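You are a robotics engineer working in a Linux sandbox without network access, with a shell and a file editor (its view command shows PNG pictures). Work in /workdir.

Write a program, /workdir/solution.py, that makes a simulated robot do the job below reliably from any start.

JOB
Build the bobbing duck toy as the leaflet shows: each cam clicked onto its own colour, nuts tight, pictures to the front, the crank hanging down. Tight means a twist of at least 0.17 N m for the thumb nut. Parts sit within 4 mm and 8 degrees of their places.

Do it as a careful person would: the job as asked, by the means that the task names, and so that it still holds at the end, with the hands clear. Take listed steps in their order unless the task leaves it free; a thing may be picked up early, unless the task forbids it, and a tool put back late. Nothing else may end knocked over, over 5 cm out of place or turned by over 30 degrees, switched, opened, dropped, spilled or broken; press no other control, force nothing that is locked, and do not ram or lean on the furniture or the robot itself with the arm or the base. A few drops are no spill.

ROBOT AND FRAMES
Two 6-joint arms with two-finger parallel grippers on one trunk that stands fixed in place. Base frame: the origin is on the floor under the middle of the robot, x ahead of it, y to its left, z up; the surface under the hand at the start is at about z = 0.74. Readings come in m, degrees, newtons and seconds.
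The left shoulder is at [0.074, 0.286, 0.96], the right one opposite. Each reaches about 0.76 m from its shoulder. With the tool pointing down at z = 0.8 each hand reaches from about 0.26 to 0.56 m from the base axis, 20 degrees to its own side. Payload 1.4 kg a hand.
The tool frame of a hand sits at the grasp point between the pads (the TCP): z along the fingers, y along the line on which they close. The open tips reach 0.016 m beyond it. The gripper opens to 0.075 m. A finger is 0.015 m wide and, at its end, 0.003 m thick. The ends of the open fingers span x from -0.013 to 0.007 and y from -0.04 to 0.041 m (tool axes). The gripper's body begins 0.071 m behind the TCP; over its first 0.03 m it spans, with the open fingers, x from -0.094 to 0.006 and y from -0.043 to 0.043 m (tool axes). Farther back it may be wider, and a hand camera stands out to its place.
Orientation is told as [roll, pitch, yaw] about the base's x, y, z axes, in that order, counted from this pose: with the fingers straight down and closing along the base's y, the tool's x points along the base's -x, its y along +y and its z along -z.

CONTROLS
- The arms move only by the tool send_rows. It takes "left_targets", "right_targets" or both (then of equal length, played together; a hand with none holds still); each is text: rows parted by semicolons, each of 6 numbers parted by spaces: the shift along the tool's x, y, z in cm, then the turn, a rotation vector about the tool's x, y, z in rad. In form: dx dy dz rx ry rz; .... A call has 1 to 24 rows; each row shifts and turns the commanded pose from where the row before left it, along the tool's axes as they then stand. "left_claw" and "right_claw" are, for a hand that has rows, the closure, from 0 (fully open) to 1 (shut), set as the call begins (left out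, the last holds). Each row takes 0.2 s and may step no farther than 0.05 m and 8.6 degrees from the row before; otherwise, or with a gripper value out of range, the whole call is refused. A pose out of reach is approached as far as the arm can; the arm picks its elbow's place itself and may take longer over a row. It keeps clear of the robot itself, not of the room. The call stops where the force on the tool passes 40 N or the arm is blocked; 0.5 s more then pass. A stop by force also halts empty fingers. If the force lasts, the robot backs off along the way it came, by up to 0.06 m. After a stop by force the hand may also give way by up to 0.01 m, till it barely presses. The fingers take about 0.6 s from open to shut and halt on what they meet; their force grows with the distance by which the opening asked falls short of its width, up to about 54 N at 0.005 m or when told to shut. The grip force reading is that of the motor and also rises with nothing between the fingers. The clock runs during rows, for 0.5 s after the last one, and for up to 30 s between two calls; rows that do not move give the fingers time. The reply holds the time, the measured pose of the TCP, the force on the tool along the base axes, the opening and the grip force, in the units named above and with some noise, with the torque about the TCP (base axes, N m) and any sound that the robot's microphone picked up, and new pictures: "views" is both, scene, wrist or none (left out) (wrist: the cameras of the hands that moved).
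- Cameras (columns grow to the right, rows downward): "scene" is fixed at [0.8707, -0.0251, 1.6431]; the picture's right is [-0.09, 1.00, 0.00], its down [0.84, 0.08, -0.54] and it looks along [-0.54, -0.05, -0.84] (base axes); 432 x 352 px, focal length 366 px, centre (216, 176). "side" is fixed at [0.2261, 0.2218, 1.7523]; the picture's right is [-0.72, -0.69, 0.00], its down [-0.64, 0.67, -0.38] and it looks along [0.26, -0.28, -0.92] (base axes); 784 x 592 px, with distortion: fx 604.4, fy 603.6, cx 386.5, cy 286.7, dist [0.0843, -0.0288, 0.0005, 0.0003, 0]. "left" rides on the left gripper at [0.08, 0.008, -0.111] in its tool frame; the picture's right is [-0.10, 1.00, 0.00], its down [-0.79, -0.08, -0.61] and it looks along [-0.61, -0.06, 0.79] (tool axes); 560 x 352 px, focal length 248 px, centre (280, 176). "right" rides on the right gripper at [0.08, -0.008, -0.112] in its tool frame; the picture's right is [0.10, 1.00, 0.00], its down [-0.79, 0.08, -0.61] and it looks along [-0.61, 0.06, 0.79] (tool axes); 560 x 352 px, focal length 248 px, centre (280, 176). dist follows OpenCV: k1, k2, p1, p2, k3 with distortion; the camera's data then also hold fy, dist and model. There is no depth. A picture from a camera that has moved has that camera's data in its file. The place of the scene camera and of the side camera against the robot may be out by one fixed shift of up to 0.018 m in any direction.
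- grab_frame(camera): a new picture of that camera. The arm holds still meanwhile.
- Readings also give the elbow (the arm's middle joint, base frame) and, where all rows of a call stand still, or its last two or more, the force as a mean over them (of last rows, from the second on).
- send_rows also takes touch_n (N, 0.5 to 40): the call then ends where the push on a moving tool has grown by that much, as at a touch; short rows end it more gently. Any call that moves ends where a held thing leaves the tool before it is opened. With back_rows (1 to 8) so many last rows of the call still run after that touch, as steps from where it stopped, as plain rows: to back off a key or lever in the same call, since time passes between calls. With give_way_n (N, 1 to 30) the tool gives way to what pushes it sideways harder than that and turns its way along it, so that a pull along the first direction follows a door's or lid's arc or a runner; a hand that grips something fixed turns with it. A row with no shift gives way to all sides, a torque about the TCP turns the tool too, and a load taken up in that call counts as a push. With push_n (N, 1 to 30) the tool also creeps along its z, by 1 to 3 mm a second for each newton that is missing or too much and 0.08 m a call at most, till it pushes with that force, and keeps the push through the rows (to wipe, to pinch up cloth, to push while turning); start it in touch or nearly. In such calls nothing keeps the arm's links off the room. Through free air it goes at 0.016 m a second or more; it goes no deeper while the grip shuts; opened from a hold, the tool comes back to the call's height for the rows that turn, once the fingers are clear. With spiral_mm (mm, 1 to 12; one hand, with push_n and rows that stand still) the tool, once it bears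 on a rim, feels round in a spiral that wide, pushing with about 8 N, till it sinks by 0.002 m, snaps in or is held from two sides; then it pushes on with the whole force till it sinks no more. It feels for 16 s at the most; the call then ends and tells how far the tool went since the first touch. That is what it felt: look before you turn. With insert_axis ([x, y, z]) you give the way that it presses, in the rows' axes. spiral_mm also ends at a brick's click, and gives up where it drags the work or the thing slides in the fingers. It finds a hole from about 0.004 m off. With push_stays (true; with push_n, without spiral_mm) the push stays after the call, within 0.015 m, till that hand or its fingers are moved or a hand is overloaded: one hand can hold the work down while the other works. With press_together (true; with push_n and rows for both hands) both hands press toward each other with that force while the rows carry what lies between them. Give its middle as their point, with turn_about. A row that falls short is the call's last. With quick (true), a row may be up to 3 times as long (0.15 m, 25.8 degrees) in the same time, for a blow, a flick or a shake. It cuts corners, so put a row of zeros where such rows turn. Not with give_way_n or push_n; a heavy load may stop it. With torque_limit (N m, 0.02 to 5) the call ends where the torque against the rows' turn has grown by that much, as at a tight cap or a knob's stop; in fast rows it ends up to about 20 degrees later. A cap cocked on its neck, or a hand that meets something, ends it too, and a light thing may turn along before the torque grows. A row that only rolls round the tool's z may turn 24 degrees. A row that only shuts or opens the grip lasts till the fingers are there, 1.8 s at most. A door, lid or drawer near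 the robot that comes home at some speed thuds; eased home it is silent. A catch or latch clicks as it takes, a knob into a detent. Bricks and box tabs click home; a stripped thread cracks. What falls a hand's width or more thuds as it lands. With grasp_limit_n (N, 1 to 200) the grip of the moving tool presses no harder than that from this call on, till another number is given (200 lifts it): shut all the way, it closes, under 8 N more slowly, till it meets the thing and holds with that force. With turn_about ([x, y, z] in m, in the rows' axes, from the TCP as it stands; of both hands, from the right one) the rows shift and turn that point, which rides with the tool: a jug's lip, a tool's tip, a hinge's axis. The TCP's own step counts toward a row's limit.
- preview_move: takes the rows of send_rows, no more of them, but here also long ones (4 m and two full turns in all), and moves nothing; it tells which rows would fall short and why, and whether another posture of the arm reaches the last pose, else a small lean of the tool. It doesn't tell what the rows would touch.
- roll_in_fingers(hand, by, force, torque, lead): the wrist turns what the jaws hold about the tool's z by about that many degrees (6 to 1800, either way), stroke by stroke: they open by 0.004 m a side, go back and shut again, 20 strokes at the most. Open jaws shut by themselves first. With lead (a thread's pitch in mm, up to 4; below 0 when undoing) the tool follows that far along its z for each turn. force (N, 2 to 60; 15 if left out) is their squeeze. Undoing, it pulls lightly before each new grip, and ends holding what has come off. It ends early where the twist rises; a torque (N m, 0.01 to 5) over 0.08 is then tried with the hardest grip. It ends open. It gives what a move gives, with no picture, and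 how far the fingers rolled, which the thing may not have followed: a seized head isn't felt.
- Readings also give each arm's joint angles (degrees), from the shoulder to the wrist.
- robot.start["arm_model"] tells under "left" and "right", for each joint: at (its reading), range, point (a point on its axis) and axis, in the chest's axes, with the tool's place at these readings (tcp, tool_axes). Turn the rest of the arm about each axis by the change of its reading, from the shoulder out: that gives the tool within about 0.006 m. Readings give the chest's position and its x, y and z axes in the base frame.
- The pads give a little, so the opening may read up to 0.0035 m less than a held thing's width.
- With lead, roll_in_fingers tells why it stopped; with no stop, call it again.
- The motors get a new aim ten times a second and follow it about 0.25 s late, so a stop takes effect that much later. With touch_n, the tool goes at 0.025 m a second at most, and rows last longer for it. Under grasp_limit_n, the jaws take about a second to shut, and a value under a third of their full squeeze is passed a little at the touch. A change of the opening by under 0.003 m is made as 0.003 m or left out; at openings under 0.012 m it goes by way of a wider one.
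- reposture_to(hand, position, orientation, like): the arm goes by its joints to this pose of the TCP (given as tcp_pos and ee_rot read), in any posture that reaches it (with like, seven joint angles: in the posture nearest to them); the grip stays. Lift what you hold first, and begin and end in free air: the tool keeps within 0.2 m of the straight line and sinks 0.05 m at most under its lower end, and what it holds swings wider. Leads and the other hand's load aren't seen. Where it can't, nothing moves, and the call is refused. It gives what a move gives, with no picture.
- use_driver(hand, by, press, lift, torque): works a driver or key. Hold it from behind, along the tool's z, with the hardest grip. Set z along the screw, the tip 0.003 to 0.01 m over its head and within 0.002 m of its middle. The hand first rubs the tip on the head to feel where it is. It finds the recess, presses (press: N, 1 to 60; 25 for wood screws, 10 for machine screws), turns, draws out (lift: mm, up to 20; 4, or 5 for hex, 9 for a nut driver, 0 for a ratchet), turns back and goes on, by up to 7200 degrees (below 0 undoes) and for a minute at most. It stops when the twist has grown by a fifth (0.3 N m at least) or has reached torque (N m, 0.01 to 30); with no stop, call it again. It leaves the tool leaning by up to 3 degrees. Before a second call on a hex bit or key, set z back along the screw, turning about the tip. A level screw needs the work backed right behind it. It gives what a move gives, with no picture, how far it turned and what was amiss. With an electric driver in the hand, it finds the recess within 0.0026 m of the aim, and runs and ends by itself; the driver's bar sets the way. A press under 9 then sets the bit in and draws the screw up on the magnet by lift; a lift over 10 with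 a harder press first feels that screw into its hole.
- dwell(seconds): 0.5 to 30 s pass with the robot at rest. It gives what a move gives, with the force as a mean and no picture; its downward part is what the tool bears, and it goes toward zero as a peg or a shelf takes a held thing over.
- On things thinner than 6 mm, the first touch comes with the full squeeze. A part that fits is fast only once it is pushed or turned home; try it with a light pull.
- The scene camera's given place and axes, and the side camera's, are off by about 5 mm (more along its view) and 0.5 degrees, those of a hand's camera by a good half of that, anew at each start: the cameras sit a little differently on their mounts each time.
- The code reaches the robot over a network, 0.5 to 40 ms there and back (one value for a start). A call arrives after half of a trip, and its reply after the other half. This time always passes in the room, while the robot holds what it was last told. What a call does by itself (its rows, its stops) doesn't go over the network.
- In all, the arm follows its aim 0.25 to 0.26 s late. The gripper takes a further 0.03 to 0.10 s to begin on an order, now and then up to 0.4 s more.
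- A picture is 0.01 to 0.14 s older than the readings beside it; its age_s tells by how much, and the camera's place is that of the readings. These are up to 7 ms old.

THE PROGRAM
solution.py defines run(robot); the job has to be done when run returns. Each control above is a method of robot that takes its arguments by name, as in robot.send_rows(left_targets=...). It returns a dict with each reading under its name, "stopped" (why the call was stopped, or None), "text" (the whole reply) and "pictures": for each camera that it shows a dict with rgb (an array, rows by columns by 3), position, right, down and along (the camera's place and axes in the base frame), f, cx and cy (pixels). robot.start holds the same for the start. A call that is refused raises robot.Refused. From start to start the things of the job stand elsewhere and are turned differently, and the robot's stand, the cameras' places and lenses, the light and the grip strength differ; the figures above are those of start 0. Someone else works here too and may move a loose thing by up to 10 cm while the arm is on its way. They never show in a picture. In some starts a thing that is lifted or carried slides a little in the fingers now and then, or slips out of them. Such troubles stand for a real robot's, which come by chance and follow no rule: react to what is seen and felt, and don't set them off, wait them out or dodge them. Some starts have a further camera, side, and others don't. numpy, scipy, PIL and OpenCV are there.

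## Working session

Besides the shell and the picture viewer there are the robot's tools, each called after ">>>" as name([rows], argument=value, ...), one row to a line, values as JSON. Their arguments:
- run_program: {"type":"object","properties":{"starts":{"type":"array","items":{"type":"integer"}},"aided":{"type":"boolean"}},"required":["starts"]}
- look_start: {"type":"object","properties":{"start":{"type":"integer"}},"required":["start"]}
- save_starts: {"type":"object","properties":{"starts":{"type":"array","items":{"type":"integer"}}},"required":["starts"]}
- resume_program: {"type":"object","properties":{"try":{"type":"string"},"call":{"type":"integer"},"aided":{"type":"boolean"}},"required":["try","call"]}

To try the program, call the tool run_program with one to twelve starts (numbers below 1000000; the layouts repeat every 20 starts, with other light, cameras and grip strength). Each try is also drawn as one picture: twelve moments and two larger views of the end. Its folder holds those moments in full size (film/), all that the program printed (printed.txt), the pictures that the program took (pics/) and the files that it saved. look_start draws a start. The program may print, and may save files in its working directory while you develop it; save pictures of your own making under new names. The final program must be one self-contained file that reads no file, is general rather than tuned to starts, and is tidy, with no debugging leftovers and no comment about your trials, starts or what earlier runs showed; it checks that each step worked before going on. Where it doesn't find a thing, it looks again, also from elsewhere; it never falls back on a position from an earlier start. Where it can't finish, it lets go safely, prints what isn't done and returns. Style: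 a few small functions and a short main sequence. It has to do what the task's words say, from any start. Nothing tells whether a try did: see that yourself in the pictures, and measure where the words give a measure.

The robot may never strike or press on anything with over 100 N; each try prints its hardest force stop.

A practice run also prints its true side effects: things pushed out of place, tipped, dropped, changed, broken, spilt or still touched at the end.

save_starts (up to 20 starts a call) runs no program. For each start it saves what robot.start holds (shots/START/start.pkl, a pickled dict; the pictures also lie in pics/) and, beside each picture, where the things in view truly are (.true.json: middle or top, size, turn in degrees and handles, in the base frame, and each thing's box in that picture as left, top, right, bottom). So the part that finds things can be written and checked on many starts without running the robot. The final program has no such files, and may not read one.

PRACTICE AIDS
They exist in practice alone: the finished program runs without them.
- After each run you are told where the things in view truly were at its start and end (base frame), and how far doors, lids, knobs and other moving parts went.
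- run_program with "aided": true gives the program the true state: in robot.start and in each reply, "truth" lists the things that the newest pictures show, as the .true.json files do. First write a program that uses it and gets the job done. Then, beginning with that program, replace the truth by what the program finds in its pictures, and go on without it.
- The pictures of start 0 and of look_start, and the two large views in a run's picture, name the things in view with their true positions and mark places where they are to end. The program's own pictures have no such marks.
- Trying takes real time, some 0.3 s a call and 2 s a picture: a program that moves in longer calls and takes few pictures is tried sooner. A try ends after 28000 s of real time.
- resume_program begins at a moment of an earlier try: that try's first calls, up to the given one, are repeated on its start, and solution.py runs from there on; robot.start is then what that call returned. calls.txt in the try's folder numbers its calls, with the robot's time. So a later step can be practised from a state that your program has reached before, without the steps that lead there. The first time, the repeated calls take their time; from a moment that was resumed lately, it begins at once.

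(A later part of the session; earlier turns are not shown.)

```bash
cd /workdir && cat src/00_head* src/10_geometry* src/20_model*
```

```text
"""Builds the bobbing duck toy.

Lengths are in millimetres and poses are 4 x 4 matrices. The kit frame has its
origin on the mat under the middle of the toy, x away from the robot, y to the
left and z up.
"""
import contextlib
import functools
import itertools

import cv2
import numpy as np
from scipy.linalg import block_diag
from scipy.optimize import lsq_linear
from scipy.spatial import cKDTree
from scipy.spatial.transform import Rotation
# ------------------------------------------------------------------ geometry

X, Y, Z = np.eye(3)
inverse = np.linalg.inv


def pose(position=(0, 0, 0), rotation=np.eye(3)):
    matrix = np.eye(4)
    matrix[:3, :3], matrix[:3, 3] = rotation, position
    return matrix


def turn(axis, degrees):
    return Rotation.from_rotvec(np.multiply(axis, np.radians(degrees))).as_matrix()


def rotvec(rotation):
    return Rotation.from_matrix(rotation[:3, :3]).as_rotvec()


def apply(matrix, points):
    return np.asarray(points, float) @ matrix[:3, :3].T + matrix[:3, 3]


def nudged(matrix, step):
    """The pose after a shift and a turn (six numbers) along its own axes."""
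    return matrix @ pose(step[:3], Rotation.from_rotvec(step[3:]).as_matrix())


def difference(start, end):
    """The six numbers that nudge one pose into another."""
    relative = inverse(start) @ end
    return np.r_[relative[:3, 3], rotvec(relative)]


def shifted(matrix, shift):
    return pose(shift) @ matrix


def tilted(point, degrees):
    return pose(point, turn(Y, degrees)) @ pose(np.negative(point))


def rectangle(u, v, width, height):
    return [(u + a * width / 2, v + b * height / 2) for a, b in ((-1, -1), (1, -1), (1, 1), (-1, 1))]


def arc(u, v, radii, first, last, count):
    angles = np.radians(np.linspace(first, last, count))
    return [tuple(point) for point in np.c_[np.cos(angles), np.sin(angles)] * radii + (u, v)]


def circle(u, v, radius, sides=20):
    return arc(u, v, radius, 0, 360, sides + 1)[:-1]


def mirrored(half):
    """An outline from its half with positive first coordinates."""
    return list(half) + [(-u, v) for u, v in half[::-1] if u > 1e-6]


def wound(outline, sense):
    outline = np.array(outline, float)
    u, v = outline.T
    return outline if sense * (u @ np.roll(v, -1) - v @ np.roll(u, -1)) > 0 else outline[::-1]


class Shape:
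    """A body made of lofts: corners, flat faces and the edges between them."""

    def __init__(self):
        self.corners = np.zeros((0, 3))
        self.edges = np.zeros((0, 4), int)
        self.normals = np.zeros((0, 3))
        self.loops, self.paints = [], []

    def add_face(self, loops, normal, paint):
        self.loops.append(loops)
        self.normals = np.vstack([self.normals, normal / np.linalg.norm(normal)])
        self.paints.append(paint)
        return len(self.loops) - 1

    def add_walls(self, rings, caps, paint):
        """Joins rings of as many corners each, from one cap to the other."""
        count = len(rings[0])
        numbers = len(self.corners) + np.arange(count * len(rings)).reshape(-1, count)
        self.corners = np.vstack([self.corners, *rings])
        self.loops[caps[0]].append(numbers[0])
        self.loops[caps[1]].append(numbers[-1])
        below = np.full(count, caps[0])
        for lower, upper in zip(numbers, numbers[1:]):
            loops = np.c_[lower, np.roll(lower, -1), np.roll(upper, -1), upper]
            a, b, c, d = self.corners[loops.T]
            walls = np.array([self.add_face([loop], normal, paint) for loop, normal in zip(loops, np.cross(c - a, d - b))])
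            self.edges = np.r_[self.edges, np.c_[loops[:, :2], walls, below], np.c_[loops[:, 1:3], walls, np.roll(walls, -1)]]
            below = walls
        self.edges = np.r_[self.edges, np.c_[loops[:, 2:], below, np.full(count, caps[1])]]

    def loft(self, axes, sections, paint, holes=(), ends=None):
        """Adds outlines that are drawn in two axes, each at its level along the third."""
        frame = np.eye(3)[["xyz".index(name) for name in axes]]
        caps = [self.add_face([], sign * frame[2], end) for sign, end in zip((-1, 1), ends or (paint, paint))]

        def ring(level, outline, sense):
            return np.c_[wound(outline, sense * np.linalg.det(frame)), np.full(len(outline), level)] @ frame

        self.add_walls([ring(level, outline, 1) for level, outline in sections], caps, paint)
        for hole in holes:
            self.add_walls([ring(sections[end][0], hole, -1) for end in (0, -1)], caps, "hole")
        return self

    def prism(self, axes, outline, low, high, paint, holes=(), ends=None):
        return self.loft(axes, [(low, outline), (high, outline)], paint, holes, ends)

    def box(self, x, y, length_x, length_y, low, high, paint, holes=(), ends=None):
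        return self.prism("xyz", rectangle(x, y, length_x, length_y), low, high, paint, holes, ends)

    def cloud(self, spacing):
        """Points all over the four-cornered faces."""
        points = [self.corners]
        for loop in (loops[0] for loops in self.loops if len(loops[0]) == 4):
            a, b, c, d = self.corners[loop]
            lengths = np.linalg.norm([[b - a, c - d], [d - a, c - b]], axis=2).max(1)
            s, t = (grid.reshape(-1, 1) for grid in np.meshgrid(*(np.linspace(0, 1, int(n / spacing) + 2) for n in lengths)))
            points.append((a + (b - a) * s) * (1 - t) + (d + (c - d) * s) * t)
        points = np.concatenate(points)
        return points[np.unique(np.round(points / spacing * 2), axis=0, return_index=True)[1]]


@functools.lru_cache(maxsize=None)
def cloud_of(shape):
    return shape.cloud(4)
# ----------------------------------------------------------------- the things

MAT_HEIGHT = 749.0
MAT_X, MAT_Y = (-180, 160), (-380, 380)
GRID_LINES = np.array([((x, MAT_Y[0], 0), (x, MAT_Y[1], 0)) for x in range(-170, 160, 20)]
                      + [((MAT_X[0], y, 0), (MAT_X[1], y, 0)) for y in range(-370, 380, 20)], float).swapaxes(0, 1)
STUDS = ((16, 80), (16, -80))
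SEATS = {"red": 45, "green": 0, "blue": -45}
CAMS = {"red": ((17.9, 17.9), 6.0, 14.4), "green": ((22.0, 15.9), 0.0, 12.3), "blue": ((18.9, 18.9), -5.0, 15.5)}
BASE_TOP, AXLE, DECK_BOTTOM, DECK_TOP, STUD_TOP = 18.0, 54.0, 88.0, 104.0, 118.0
RACK_TOP, TAB, ROD_LENGTH, SOCKET, THREAD, NUT_WIDTH = 15.0, 13.0, 78.0, 12.5, 6.0, 25.0
QUARTER = pose(rotation=turn(Z, 90))
FINGER_SECTIONS = ((-71, -90, 3, 24.5), (-60, -89, 3, 24.5), (-49.8, -65.2, 2, 23.8), (-40, -51.2, 1.7, 20),
                   (-26, -40.4, 1.4, 14.05), (-10.4, -28.1, 0.8, 7.55), (3, -16.3, 0, 5.2), (16, -4.3, 0, 2.8))
FULL_OPENING, PAD = 75.1, np.array([0.0, 0.0, 9.0])


def finger_shape(side):
    return Shape().loft("xyz", [(z, [(x, side * y) for x, y in ((heel, inner), (6.1, inner), (6.1, outer), (heel, outer))])
                                for z, heel, inner, outer in FINGER_SECTIONS], "finger")


FINGERS = {side: finger_shape(side) for side in (1, -1)}
PALM = Shape().box(-44, 0, 100, 86, -101, -71, "finger").box(-44, 0, 60, 60, -150, -101, "finger")
WRIST = Shape().box(-44, 0, 90, 90, -260, -150, "finger").box(28, 0, 84, 24, -130, -118, "finger")
WRIST.box(89, 0, 38, 48, -140, -101, "finger")


SHELF_FRONT, SHELF_TOP = 160.0, 895.0


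def shelf_shape():
    """The robot's own stand, in the base frame."""
    shape = Shape().box(0, 0, 2 * SHELF_FRONT, 1100, 0, SHELF_TOP, "finger")
    for y in (300, -300):
        shape.prism("xyz", circle(60, y, 65), 895, 1030, "finger")
    return shape


def racks_shape():
    shape = Shape().box(125, 270, 26, 190, 0, RACK_TOP, "wood").box(125, -270, 26, 170, 0, RACK_TOP, "wood")
    for x in (-80, -10, 55):
        shape.box(x, 270, 22, 190, 0, RACK_TOP, "wood")
    fork = np.add(mirrored([(16, 0), (16, 46), (5.4, 46), (5.4, 35)]), (120, 0))
    for y in (115, -85):
        shape.prism("xzy", fork, y - 4.5, y + 4.5, "wood")
    return shape


def base_shape():
    shape = Shape().box(5, 0, 80, 250, 0, BASE_TOP, "wood", [rectangle(0, y, 41, 9.3) for y in (100, -100)])
    slots = [rectangle(-48, y, 4.5, length) for y, length in ((0, 23), (72, 14), (-72, 14))]
    shape.box(-48.5, 0, 27, 250, 0, BASE_TOP, "wood", slots, ("wood", "grass"))
    for stud in STUDS:
        shape.prism("xyz", circle(*stud, 2.9, 12), BASE_TOP, STUD_TOP, "steel")
    return shape


def cheek_shape():
    half = [(20, -TAB), (20, 0), (29, 0), (29, 70), (8.3, 70), (5.35, 66), (5.35, 31)]
    return Shape().prism("xzy", mirrored(half), -4.5, 4.5, "wood")


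def shaft_shape():
    shape = Shape()
    for low, high in ((-94.7, -50.6), (-39.4, -5.6), (5.6, 39.4), (50.6, 94.7)):
        shape.prism("xzy", circle(0, 0, 6.9), low, high, "wood")
    for colour, y in SEATS.items():
        shape.prism("xzy", rectangle(0, 0, 10, 10), y - 5.6, y + 5.6, colour)
    shape.prism("xzy", circle(0, 0, 5), 94.7, 110, "wood").prism("xzy", circle(0, 0, 5), -110, -94.7, "wood")
    shape.prism("xzy", arc(0, 0, 7.9, 0, 180, 9) + arc(0, -22, 7.9, 180, 360, 9), -117, -110, "wood")
    return shape.prism("xzy", circle(0, -22, 6.7), -141, -117, "red")


def cam_shape(colour):
    radii, middle, foot = CAMS[colour]
    rim = arc(0, middle, radii, -np.degrees(np.arcsin(foot / radii[1])), 90, 12)
    slot = [(5.25, 5.1), (5.25, middle - foot + 2), (6.5, middle - foot)]
    return Shape().prism("xzy", mirrored(slot + rim), -5, 5, colour)


def deck_shape():
    holes = [circle(*stud, 3.65, 12) for stud in STUDS] + [rectangle(0, y, 11, 11) for y in SEATS.values()]
    holes += [rectangle(19, 0, 4.6, 51.2), rectangle(-19, 0, 4.6, 37.3)]
    return Shape().box(0, 0, 58, 224, 0, DECK_TOP - DECK_BOTTOM, "wood", holes, ("wood", "pond"))


def nut_shape():
    shape = Shape().prism("xyz", circle(0, 0, 6.5, 12), 0, 4, "olive")
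    return shape.prism("xyz", circle(0, 0, 12.85, 12), 4, 14, "olive", [circle(0, 0, 3.1, 12)], ("olive", "brass"))


def card_shape(half, tab, paint):
    outline = mirrored([(tab / 2, -TAB), (tab / 2, 0)] + half)
    return Shape().prism("yzx", outline, -2, 2, "card", ends=(paint, "card"))


def wave_shape(length, height, teeth, tab, paint):
    crest = [(length / 2 * (1 - i / teeth), height - 5 * (i % 2)) for i in range(teeth + 1)]
    return card_shape([(length / 2, 0)] + crest, tab, paint)


def frog_shape():
    half = [(20, 0), (22.8, 3.5), (20.5, 6.5), (15.5, 7.8), (16.6, 13), (15.8, 19), (13, 24)]
    return card_shape(half + arc(8, 27.3, 5.3, -10, 160, 6) + [(0, 28.3)], 22, "leaf")


def bulrush_shape():
    side = [(13, 0), (15, 32), (11.3, 32), (12.6, 41)] + arc(10, 48.5, (3.9, 9), -30, 210, 7) + [(7, 41), (5.7, 32)]
    return card_shape(side + [(2.9, 32), (2.9, 55)] + arc(0, 62.5, (3.9, 9), -20, 90, 4), 13, "leaf")


def rod_shape():
    return Shape().box(0, 0, 10, 10, 0, ROD_LENGTH, "oak")


def duck_shape():
    breast = [(11, 0), (14.5, 3.5), (15.8, 8.5), (14.7, 13), (11.5, 16.5), (14.3, 18.8), (16, 21.4)]
    head = [(20.5, 22), (22.5, 23.6), (20.5, 25.2)] + arc(8.3, 24.4, 8.2, 10, 215, 10)
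    back = [(-4, 18.8), (-11, 16.3), (-18.6, 21.7), (-15.3, 6.5), (-13.8, 3), (-11, 0)]
    return Shape().prism("yzx", breast + head + back, -8.5, 8.5, "yellow")


class Body:
    """A thing in the room; its pose is None as long as it has not been found."""

    def __init__(self, name, shape, place=None):
        self.name, self.shape, self.pose, self.goal = name, shape, place, np.eye(4)


class Part(Body):
    """A part of the toy: what it sits on, its place on the base, how far it slides in, and where it can be held.

    A grip is a point, a closing direction and a width.
    """

    def __init__(self, name, shape, parent, goal, depth, grips, turns=1, rack=None):
        super().__init__(name, shape, rack)
        self.kind = name.split()[-1]
        self.parent, self.goal, self.depth, self.grips, self.rack = parent, pose(goal), depth, grips, rack
        self.symmetries = [pose(rotation=turn(Z, 360 * i / turns)) for i in range(turns)]
        self.mounted, self.last_seen = False, None
        self.turned, self.tight = 0.0, False

    def lose(self):
        self.last_seen, self.pose, self.mounted = self.pose[:3, 3], None, False

    def homes(self):
        """The poses that are right for the part, on what it sits on."""
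        return [inverse(self.parent.goal) @ self.goal @ symmetry for symmetry in self.symmetries]


def frame_parts(base):
    cheek_grips = [((0, 0, z), X, 58) for z in (58, 45)] + [((x, 0, 58), Y, 9) for x in (17, -17)]
    cheeks = [Part(f"{side} cheek", cheek_shape(), base, (0, 100 * sign, BASE_TOP), TAB, cheek_grips, 2,
                   pose((125, 270 + 50 * sign, RACK_TOP)) @ QUARTER) for side, sign in (("right", -1), ("left", 1))]
    shaft_grips = [((0, y, 0), turn(Y, lean) @ X, 13.8) for lean in (0, -15, 15, -30, -45) for y in (-22, 22)]
    shaft = Part("crank shaft", shaft_shape(), base, (0, 0, AXLE), 39, shaft_grips, 1, pose((120, 15, 40)))
    cams = []
    for colour, y in reversed(SEATS.items()):
        radii, middle, foot = CAMS[colour]
        grips = [((0, side, middle), X, 2 * radii[0]) for side in (0, 3, -3)]
        cams.append(Part(f"{colour} cam", cam_shape(colour), shaft, (0, y, AXLE), 5 + foot - middle, grips, 2))
    deck = Part("pond deck", deck_shape(), base, (0, 0, DECK_BOTTOM), STUD_TOP - DECK_BOTTOM, [((0, 0, 10), X, 58)], 1,
                pose((-135, 0, 0)))
    nut_grips = [((0, 0, 10), turn(Z, 15 + 30 * i) @ X, NUT_WIDTH) for i in range(6)]
    nuts = [Part(f"{side} nut", nut_shape(), base, (*stud, DECK_TOP), STUD_TOP - DECK_TOP, nut_grips, 12)
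            for side, stud in zip(("left", "right"), STUDS)]
    return [*cheeks, shaft, *cams, deck, *nuts], deck


def scenery_parts(base, deck):
    waves = [Part(f"{paint} wave", wave_shape(length, height, teeth, tab, paint), deck, (x, 0, DECK_TOP), TAB,
                  [((0, 0, height - 7), X, 4)], 1, pose((rack, 290, RACK_TOP)))
             for paint, x, rack, length, height, teeth, tab in (("teal", -19, -10, 150, 19, 7, 36), ("navy", 19, 55, 112, 30, 5, 50))]
    rods, ducks = [], []
    for (colour, y), rack in zip(SEATS.items(), (-210, -270, -330)):
        foot = AXLE + CAMS[colour][1] + CAMS[colour][0][1]
        grips = [((0, 0, ROD_LENGTH - 12), axis, 10) for axis in (X, Y)]
        rods.append(Part(f"{colour} cam's rod", rod_shape(), deck, (0, y, foot), DECK_TOP - foot, grips, 4, pose((125, rack, 1))))
        grips = [((0, 0, 12), X, 17), ((4, 0, 9), Y, 31), ((-4, 0, 9), Y, 31)]
        ducks.append(Part(f"{colour} cam's duck", duck_shape(), rods[-1], (0, y, foot + ROD_LENGTH - SOCKET), SOCKET, grips))
    rushes = [Part(f"{side} bulrush", bulrush_shape(), base, (-48, 72 * sign, BASE_TOP), TAB, [((0, 0, 63), X, 4)], 1,
                   pose((-80, 270 + 65 * sign, RACK_TOP))) for side, sign in (("right", -1), ("left", 1))]
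    grips = [((0, y, z), X, 4) for y, z in ((0, 24), (8, 28), (-8, 28))]
    frog = Part("card frog", frog_shape(), base, (-48, 0, BASE_TOP), TAB, grips, 1, pose((-80, 270, RACK_TOP)))
    return [*waves, *rods, *ducks, *rushes, frog]


def kit_parts(base):
    """The parts in the order of the leaflet."""
    frame, deck = frame_parts(base)
    return frame + scenery_parts(base, deck)
```

```bash
cd /workdir && cat src/30_* src/31_* src/32_*
```

```text
# -------------------------------------------------------------------- vision

WIDTH, HEIGHT = 560, 352
NEAR = 12.0
PAINTS = {"mat": (110, 150, 142), "wood": (235, 210, 160), "table": (235, 195, 135),
          "grass": (180, 230, 135), "pond": (165, 220, 238), "hole": (80, 60, 40),
          "steel": (170, 165, 150), "red": (205, 70, 62), "green": (75, 170, 88),
          "blue": (62, 108, 190), "yellow": (240, 182, 50), "brass": (220, 172, 58),
          "teal": (55, 135, 148), "navy": (45, 85, 155), "leaf": (62, 130, 60),
          "olive": (105, 125, 65), "card": (190, 192, 182), "oak": (205, 165, 105),
          "finger": (55, 55, 58)}


class Photo:
    """A picture of a hand camera, with the camera's pose in the kit frame."""

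    def __init__(self, picture, place):
        self.rgb = picture["rgb"].astype(np.float32)
        self.focal = picture["f"]
        self.centre = np.array([picture["cx"], picture["cy"]]) - 0.5
        self.pose = place

    def pixels(self, local):
        return local[..., :2] / local[..., 2:] * self.focal + self.centre

    def project(self, points):
        return self.pixels(apply(inverse(self.pose), points))

    def rays(self, pixels):
        flat = (np.asarray(pixels, float) - self.centre) / self.focal
        return np.concatenate([flat, np.ones_like(flat[..., :1])], axis=-1)

    def on_level(self, pixels, height):
        """Where the rays through the pixels meet a level plane."""
        rays = self.rays(pixels) @ self.pose[:3, :3].T
        return self.pose[:3, 3] + rays * (height - self.pose[2, 3]) / rays[..., 2:]

    def colours(self, pixels):
        return cv2.remap(self.rgb, pixels.astype(np.float32), None, cv2.INTER_LINEAR,
                         borderMode=cv2.BORDER_REPLICATE)


def clipped(loop):
    """The part of a loop that lies in front of the camera."""
    if loop[:, 2].min() >= NEAR:
        return loop
    kept = []
    for a, b in zip(loop, np.roll(loop, -1, axis=0)):
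        if a[2] >= NEAR:
            kept.append(a)
        if (a[2] >= NEAR) != (b[2] >= NEAR):
            kept.append(a + (b - a) * (NEAR - a[2]) / (b[2] - a[2]))
    return np.array(kept).reshape(-1, 3)


class Drawing:
    """What a photo should show: the face and the body at every pixel."""

    def __init__(self, photo, bodies):
        self.photo = photo
        self.nearness = np.zeros((HEIGHT, WIDTH), np.float32)
        self.face = np.zeros((HEIGHT, WIDTH), np.int32)
        planes, colours, names, paints = [np.zeros(3)], [PAINTS["table"]], [""], ["table"]
        for body in bodies:
            shape, local = body.shape, inverse(photo.pose) @ body.pose
            corners, normals = apply(local, shape.corners), shape.normals @ local[:3, :3].T
            offsets = (normals * corners[[loops[0][0] for loops in shape.loops]]).sum(1)
            light = 0.62 + 0.38 * (shape.normals @ body.pose[2, :3]).clip(-0.3, 1)
            for i in np.flatnonzero(offsets < -1e-3):
                plane = normals[i] / offsets[i]
                if self.fill([clipped(corners[loop]) for loop in shape.loops[i]], plane, len(planes)):
                    planes.append(plane)
                    colours.append(np.multiply(PAINTS[shape.paints[i]], light[i]))
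                    names.append(body.name)
                    paints.append(shape.paints[i])
        self.planes, self.colours = np.array(planes), np.array(colours, float)
        self.names, self.paints = np.array(names), np.array(paints)

    def fill(self, loops, plane, number):
        loops = [self.photo.pixels(loop) for loop in loops if len(loop) > 2]
        if not loops:
            return False
        left, top = np.maximum(np.floor(loops[0].min(0)), 0).astype(int)
        right, bottom = np.minimum(np.ceil(loops[0].max(0)) + 1, (WIDTH, HEIGHT)).astype(int)
        if right <= left or bottom <= top:
            return False
        inside = np.zeros((bottom - top, right - left), np.uint8)
        cv2.fillPoly(inside, [np.round((loop - (left, top)) * 16).astype(np.int32) for loop in loops], 1, shift=4)
        u = (np.arange(left, right) - self.photo.centre[0]) / self.photo.focal
        v = (np.arange(top, bottom) - self.photo.centre[1]) / self.photo.focal
        nearness = np.minimum(plane[0] * u + (plane[1] * v + plane[2])[:, None], 1 / NEAR)
        window = np.s_[top:bottom, left:right]
        nearer = (inside > 0) & (nearness > self.nearness[window])
        self.nearness[window][nearer] = nearness[nearer]
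        self.face[window][nearer] = number
        return True

    def face_at(self, pixels):
        u, v = np.moveaxis(np.round(pixels).astype(int), -1, 0)
        return self.face[v.clip(0, HEIGHT - 1), u.clip(0, WIDTH - 1)]

    def mask(self, *names):
        return np.isin(self.names, names)[self.face]
class Edges:
    """Points on the visible edges of a body, and how well the photo fits beside each."""

    STEP = 0.5

    def __init__(self, drawing, body, reach, spacing=4.0):
        self.photo, self.body = drawing.photo, body
        found = [outline_points(drawing, body, spacing)]
        found += [grid_points(drawing, 2 * spacing)] if body.name == "mat" and reach <= 6 else []
        self.points, self.across, self.contrast = (np.concatenate(column) for column in zip(*found))
        self.pixels = self.photo.project(self.points)
        self.offsets = np.arange(-reach, reach + self.STEP / 2, self.STEP)
        self.response = self.responses() if len(self.points) else np.zeros((0, len(self.offsets)))

    def responses(self):
        """The strength of the expected step, or of a grid line, at each offset across an edge."""
        offsets = np.arange(-3, len(self.offsets) + 3) * self.STEP + self.offsets[0]
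        spots = self.pixels[:, None] + offsets[:, None] * self.across[:, None]
        along = (self.across @ [[0, 1], [-1, 0]])[:, None]
        profile = np.mean([self.photo.colours(spots + k * along) for k in (-2, -1, 0, 1, 2)], axis=0)
        size = np.linalg.norm(self.contrast, axis=1)
        slope = (profile[:, 5:-1] + profile[:, 4:-2] - profile[:, 2:-4] - profile[:, 1:-5]) / 3
        signed = np.einsum("nlc,nc->nl", slope, self.contrast / np.maximum(size, 1e-9)[:, None])
        step = np.maximum(signed * (size[:, None] > 45), 0.5 * np.linalg.norm(slope, axis=2))
        grey = profile.mean(2)
        line = 1.5 * (2 * grey[:, 3:-3] - grey[:, :-6] - grey[:, 6:]) * (np.abs(grey[:, :-6] - grey[:, 6:]) < 10)
        return np.maximum(np.where(size[:, None] > 0, step, line), 0)

    def peaks(self, count=3):
        """The best few offsets for each point, and how much each is to be believed."""
        before, middle, after = self.response[:, :-2], self.response[:, 1:-1], self.response[:, 2:]
        height = np.where((middle > before) & (middle >= after), middle, 0)
        best = np.argsort(-height, axis=1)[:, :count]
        before, middle, after, height = (np.take_along_axis(a, best, 1) for a in (before, middle, after, height))
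        fraction = 0.5 * (before - after) / np.minimum(before - 2 * middle + after, -1e-6)
        belief = height ** 2 / (height ** 2 + 10 ** 2) * (height / np.maximum(height[:, :1], 1e-6)) ** 0.5
        return self.offsets[best + 1] + self.STEP * fraction.clip(-1, 1), belief

    def found(self):
        """Which of the points lie on an edge in the photo."""
        offsets, belief = self.peaks()
        return ((np.abs(offsets) < 1.2) & (belief > 0.2)).any(1)

    def slopes(self, pivot):
        """How far each point moves across its edge for a nudge of the pivot."""
        local = apply(inverse(self.photo.pose), self.points)
        pull = np.c_[self.across, -(self.across * local[:, :2]).sum(1) / local[:, 2]]
        pull = (pull * self.photo.focal / local[:, 2:]) @ self.photo.pose[:3, :3].T @ pivot[:3, :3]
        return np.c_[pull, np.cross(apply(inverse(pivot), self.points), pull)]


def spaced_points(photo, starts, ends, spacing):
    """Points along segments, evenly spaced in the photo, with the direction across them."""
    to_camera = inverse(photo.pose)
    a, b = apply(to_camera, starts), apply(to_camera, ends)
    low, high = np.zeros(len(a)), np.ones(len(a))
    side, rise = (np.array([WIDTH, HEIGHT]) / 2 - 4) / photo.focal
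    for plane, least in (((1, 0, side), 0), ((-1, 0, side), 0), ((0, 1, rise), 0), ((0, -1, rise), 0), (Z, 2 * NEAR)):
        first, second = a @ plane - least, b @ plane - least
        crossing = first / np.where(first == second, 1e-9, first - second)
        low = np.where(first < 0, np.maximum(low, np.where(second < 0, 1, crossing)), low)
        high = np.where(second < 0, np.minimum(high, crossing), high)
    seen = low < high
    a, b = (a + (b - a) * low[:, None])[seen], (a + (b - a) * high[:, None])[seen]
    span = photo.pixels(b) - photo.pixels(a)
    length = np.linalg.norm(span, axis=1)
    counts = np.where(length > 1.5, np.maximum(np.floor(length / spacing - 0.3), 1), 0).astype(int)
    index = np.repeat(np.arange(len(a)), counts)
    part = ((np.arange(len(index)) - np.repeat(np.cumsum(counts) - counts, counts) + 1) / (counts[index] + 1))[:, None]
    near, far = (1 - part) / a[index, 2:], part / b[index, 2:]
    return (a[index] * near + b[index] * far) / (near + far), (span[index] / length[index, None]) @ [[0, 1], [-1, 0]]


def outline_points(drawing, body, spacing):
    """The visible creases and silhouettes of a body, with the step in colour across them."""
    photo, name, shape, place = drawing.photo, body.name, body.shape, body.pose
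    corners, normals = apply(place, shape.corners), shape.normals @ place[:3, :3].T
    start, end, one, other = shape.edges.T
    sight = corners[start] - photo.pose[:3, 3]
    front, back = (sight * normals[one]).sum(1) < 0, (sight * normals[other]).sum(1) < 0
    crease = (normals[one] * normals[other]).sum(1) < 0.8
    drawn = (front != back) | (front & crease)
    local, across = spaced_points(photo, corners[start[drawn]], corners[end[drawn]], spacing)
    pixels = photo.pixels(local)
    sides = [drawing.face_at(pixels + sign * 1.6 * across) for sign in (-1, 1)]
    gaps = np.array([((drawing.planes[side] * local).sum(1) - 1) * local[:, 2] for side in sides])
    own = np.array([drawing.names[side] == name for side in sides])
    contrast = drawing.colours[sides[1]] - drawing.colours[sides[0]]
    keep = (gaps < np.where(own, 3.0, 0.6)).all(0) & (own & (np.abs(gaps) < 3)).any(0)
    keep &= np.linalg.norm(contrast, axis=1) > 8
    for sign in (-1, 1):
        keep &= (drawing.paints[drawing.face_at(pixels + sign * 4 * across)] != "finger") | name.startswith("finger")
    return apply(photo.pose, local[keep]), across[keep], contrast[keep]


def grid_points(drawing, spacing):
    """The points of the mat's grid lines that lie open and near enough to be seen."""
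    photo = drawing.photo
    local, across = spaced_points(photo, *GRID_LINES, spacing)
    pixels = photo.pixels(local)
    points = apply(photo.pose, local)
    keep = np.linalg.norm(photo.on_level(pixels + across, 0) - points, axis=1) < 2.2
    for k in (-5, 0, 5):
        keep &= drawing.paints[drawing.face_at(pixels + k * across)] == "mat"
    return points[keep], across[keep], np.zeros((keep.sum(), 3))


def covariance(shifts, degrees):
    return np.diag(np.square(np.r_[np.broadcast_to(shifts, 3), np.radians(np.broadcast_to(degrees, 3))]))


def lever(pivot):
    """Turns a nudge of a pivot into one about the origin of the frame that the pivot stands in."""
    matrix = np.kron(np.eye(2), pivot[:3, :3])
    matrix[:3, 3:] = np.cross(pivot[:3, 3], pivot[:3, :3].T).T
    return matrix


def about(pivot, spread):
    return lever(pivot) @ spread @ lever(pivot).T


def level(body, spread):
    """A spread that is given in the kit's axes, in those of a body."""
    return about(pose(rotation=body.pose[:3, :3].T), spread)


class Guess:
    """The uncertain pose of a body, with the things that move along with it."""

    def __init__(self, body, spread, riders=()):
        self.body, self.spread, self.movers = body, spread, [body, *riders]
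        self.total, self.doubt = np.zeros(6), spread

    def state(self):
        return [mover.pose for mover in self.movers], self.total, self.doubt

    def restore(self, state):
        poses, self.total, self.doubt = state
        for mover, place in zip(self.movers, poses):
            mover.pose = place

    def nudge(self, step):
        change = nudged(self.body.pose, step) @ inverse(self.body.pose)
        for mover in self.movers:
            mover.pose = change @ mover.pose
        self.total = self.total + step

    def surprise(self):
        """How far the body has been moved, in standard deviations."""
        return np.sqrt(self.total @ inverse(self.spread) @ self.total)

    def sense(self, body, photo):
        """One if a nudge moves the body before the camera, minus one if it moves the camera."""
        return (body in self.movers) - (photo in self.movers)

    def slopes(self, edges):
        return self.sense(edges.body, edges.photo) * edges.slopes(self.body.pose)


def rough_step(sets, guess, share, random, tries=1200):
    """The nudge that brings most edges onto a likely place, searched over a share of the spread."""
    root = np.linalg.cholesky(guess.spread) * share
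    slopes = np.concatenate([guess.slopes(edges) for edges in sets]) @ root
    response = np.concatenate([edges.response for edges in sets])
    thinned = np.s_[::max(1, len(slopes) // 300)]
    slopes, merit = slopes[thinned], (response / (response + 20)).astype(np.float32)[thinned]
    rows, middle = np.arange(len(slopes)), merit.shape[1] // 2
    trials = np.r_[np.zeros((1, 6)), random.normal(size=(2 * tries, 6))]
    scale = inverse(np.linalg.cholesky(slopes.T @ slopes / len(slopes) + np.eye(6) * 4.0))
    for blur in (4.0, 3.0, 2.0, 1.2, 0.8):
        width = 2 * round(blur) + 1
        soft = cv2.blur(cv2.dilate(merit, np.ones((1, width))), (width, 1))
        soft = np.pad(soft - soft.mean(1, keepdims=True), ((0, 0), (1, 1)))
        columns = np.round(trials @ slopes.T / Edges.STEP).astype(int) + middle + 1
        score = soft[rows, columns.clip(0, soft.shape[1] - 1)].mean(1) - 0.003 * (trials ** 2).sum(1)
        best = trials[np.argsort(-score)[:tries // 15]]
        trials = np.r_[best, np.repeat(best, 14, axis=0) + 0.5 * blur * random.normal(size=(14 * len(best), 6)) @ scale]
    return root @ best[0]


def fine_step(sets, guesses, widths):
    """Nudges all the guesses together onto the edges, and notes how sure each of them is then."""
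    slopes = np.concatenate([np.hstack([guess.slopes(edges) for guess in guesses]) for edges in sets])
    offsets, belief = (np.concatenate(column) for column in zip(*(edges.peaks() for edges in sets)))
    prior = block_diag(*(inverse(guess.spread) for guess in guesses))
    expected = -np.concatenate([guess.total for guess in guesses])
    step = np.zeros(len(prior))
    for width in np.repeat(widths, 3):
        share = belief * np.exp(-0.5 * ((offsets - (slopes @ step)[:, None]) / width) ** 2)
        share *= belief / (share.sum(1, keepdims=True) + 0.15) / (2 * width) ** 2
        doubt = inverse((slopes.T * share.sum(1)) @ slopes + prior)
        step = doubt @ (slopes.T @ (share * offsets).sum(1) + prior @ expected)
    for guess, first in zip(guesses, range(0, len(step), 6)):
        guess.nudge(step[first:first + 6])
        guess.doubt = doubt[first:first + 6, first:first + 6]


class View:
    """A photo, and a model of the room that is brought into line with it by the edges of its bodies."""

    def __init__(self, photo, bodies):
        self.photo, self.bodies, self.found = photo, bodies, {}
        self.random = np.random.default_rng(0)
        self.redraw()

    def redraw(self):
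        self.drawing = Drawing(self.photo, self.bodies)

    def edges(self, bodies, reach):
        return [Edges(self.drawing, body, reach, 2.5 if isinstance(body, Part) else 4.0) for body in bodies]

    def share(self, *bodies):
        """The share of the bodies' edges that the photo bore out at their last fit; a bad one among them tells."""
        hits, counts = np.array([(self.found[body].sum(), len(self.found[body])) for body in bodies]).T
        weights = 150 / np.maximum(counts, 150)
        return min(hits @ weights / (counts @ weights + 5), ((hits + 20) / (counts + 20)).min() + 0.15)

    def roughly(self, guess, watched):
        bodies = [body for body in watched if guess.sense(body, self.photo)]
        slopes = np.concatenate([guess.slopes(edges) for edges in self.edges(bodies, 1)])
        if len(slopes) < 12:
            return
        scatter = np.sqrt(np.percentile(((slopes @ guess.spread) * slopes).sum(1), 80))
        for share in (1.0, 0.4, 0.15):
            if scatter * share > 1.2:
                sets = self.edges(bodies, int(np.clip(3 * scatter * share, 7, 40)))
                if sum(len(edges.points) for edges in sets) >= 12:
                    guess.nudge(rough_step(sets, guess, share, self.random))
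                    self.redraw()

    def attempt(self, guesses, watched):
        self.redraw()
        for guess in guesses:
            self.roughly(guess, watched)
        for reach, widths in ((5, (1.8, 1.1)), (3, (1.0, 0.6))):
            fine_step(self.edges(watched, reach), guesses, widths)
            self.redraw()
        self.found = self.found | {edges.body: edges.found() for edges in self.edges(watched, 3)}
        return self.share(*watched)

    def fit(self, guesses, watched, least, tries=1):
        """Keeps the best of some attempts if it bears out enough of the edges; else nothing is changed."""
        before, best = [guess.state() for guess in guesses], None
        for _ in range(tries):
            share = self.attempt(guesses, watched)
            if best is None or share > best[0]:
                best = share, self.found, [guess.state() for guess in guesses]
            if best[0] > least + 0.12:
                break
            for guess, state in zip(guesses, best[2]):
                guess.restore(state)
                guess.nudge(self.random.multivariate_normal(np.zeros(6), 0.5 * guess.spread))
        share, self.found, after = best
        for guess, state in zip(guesses, after if share > least else before):
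            guess.restore(state)
        self.redraw()
        return share > least
```

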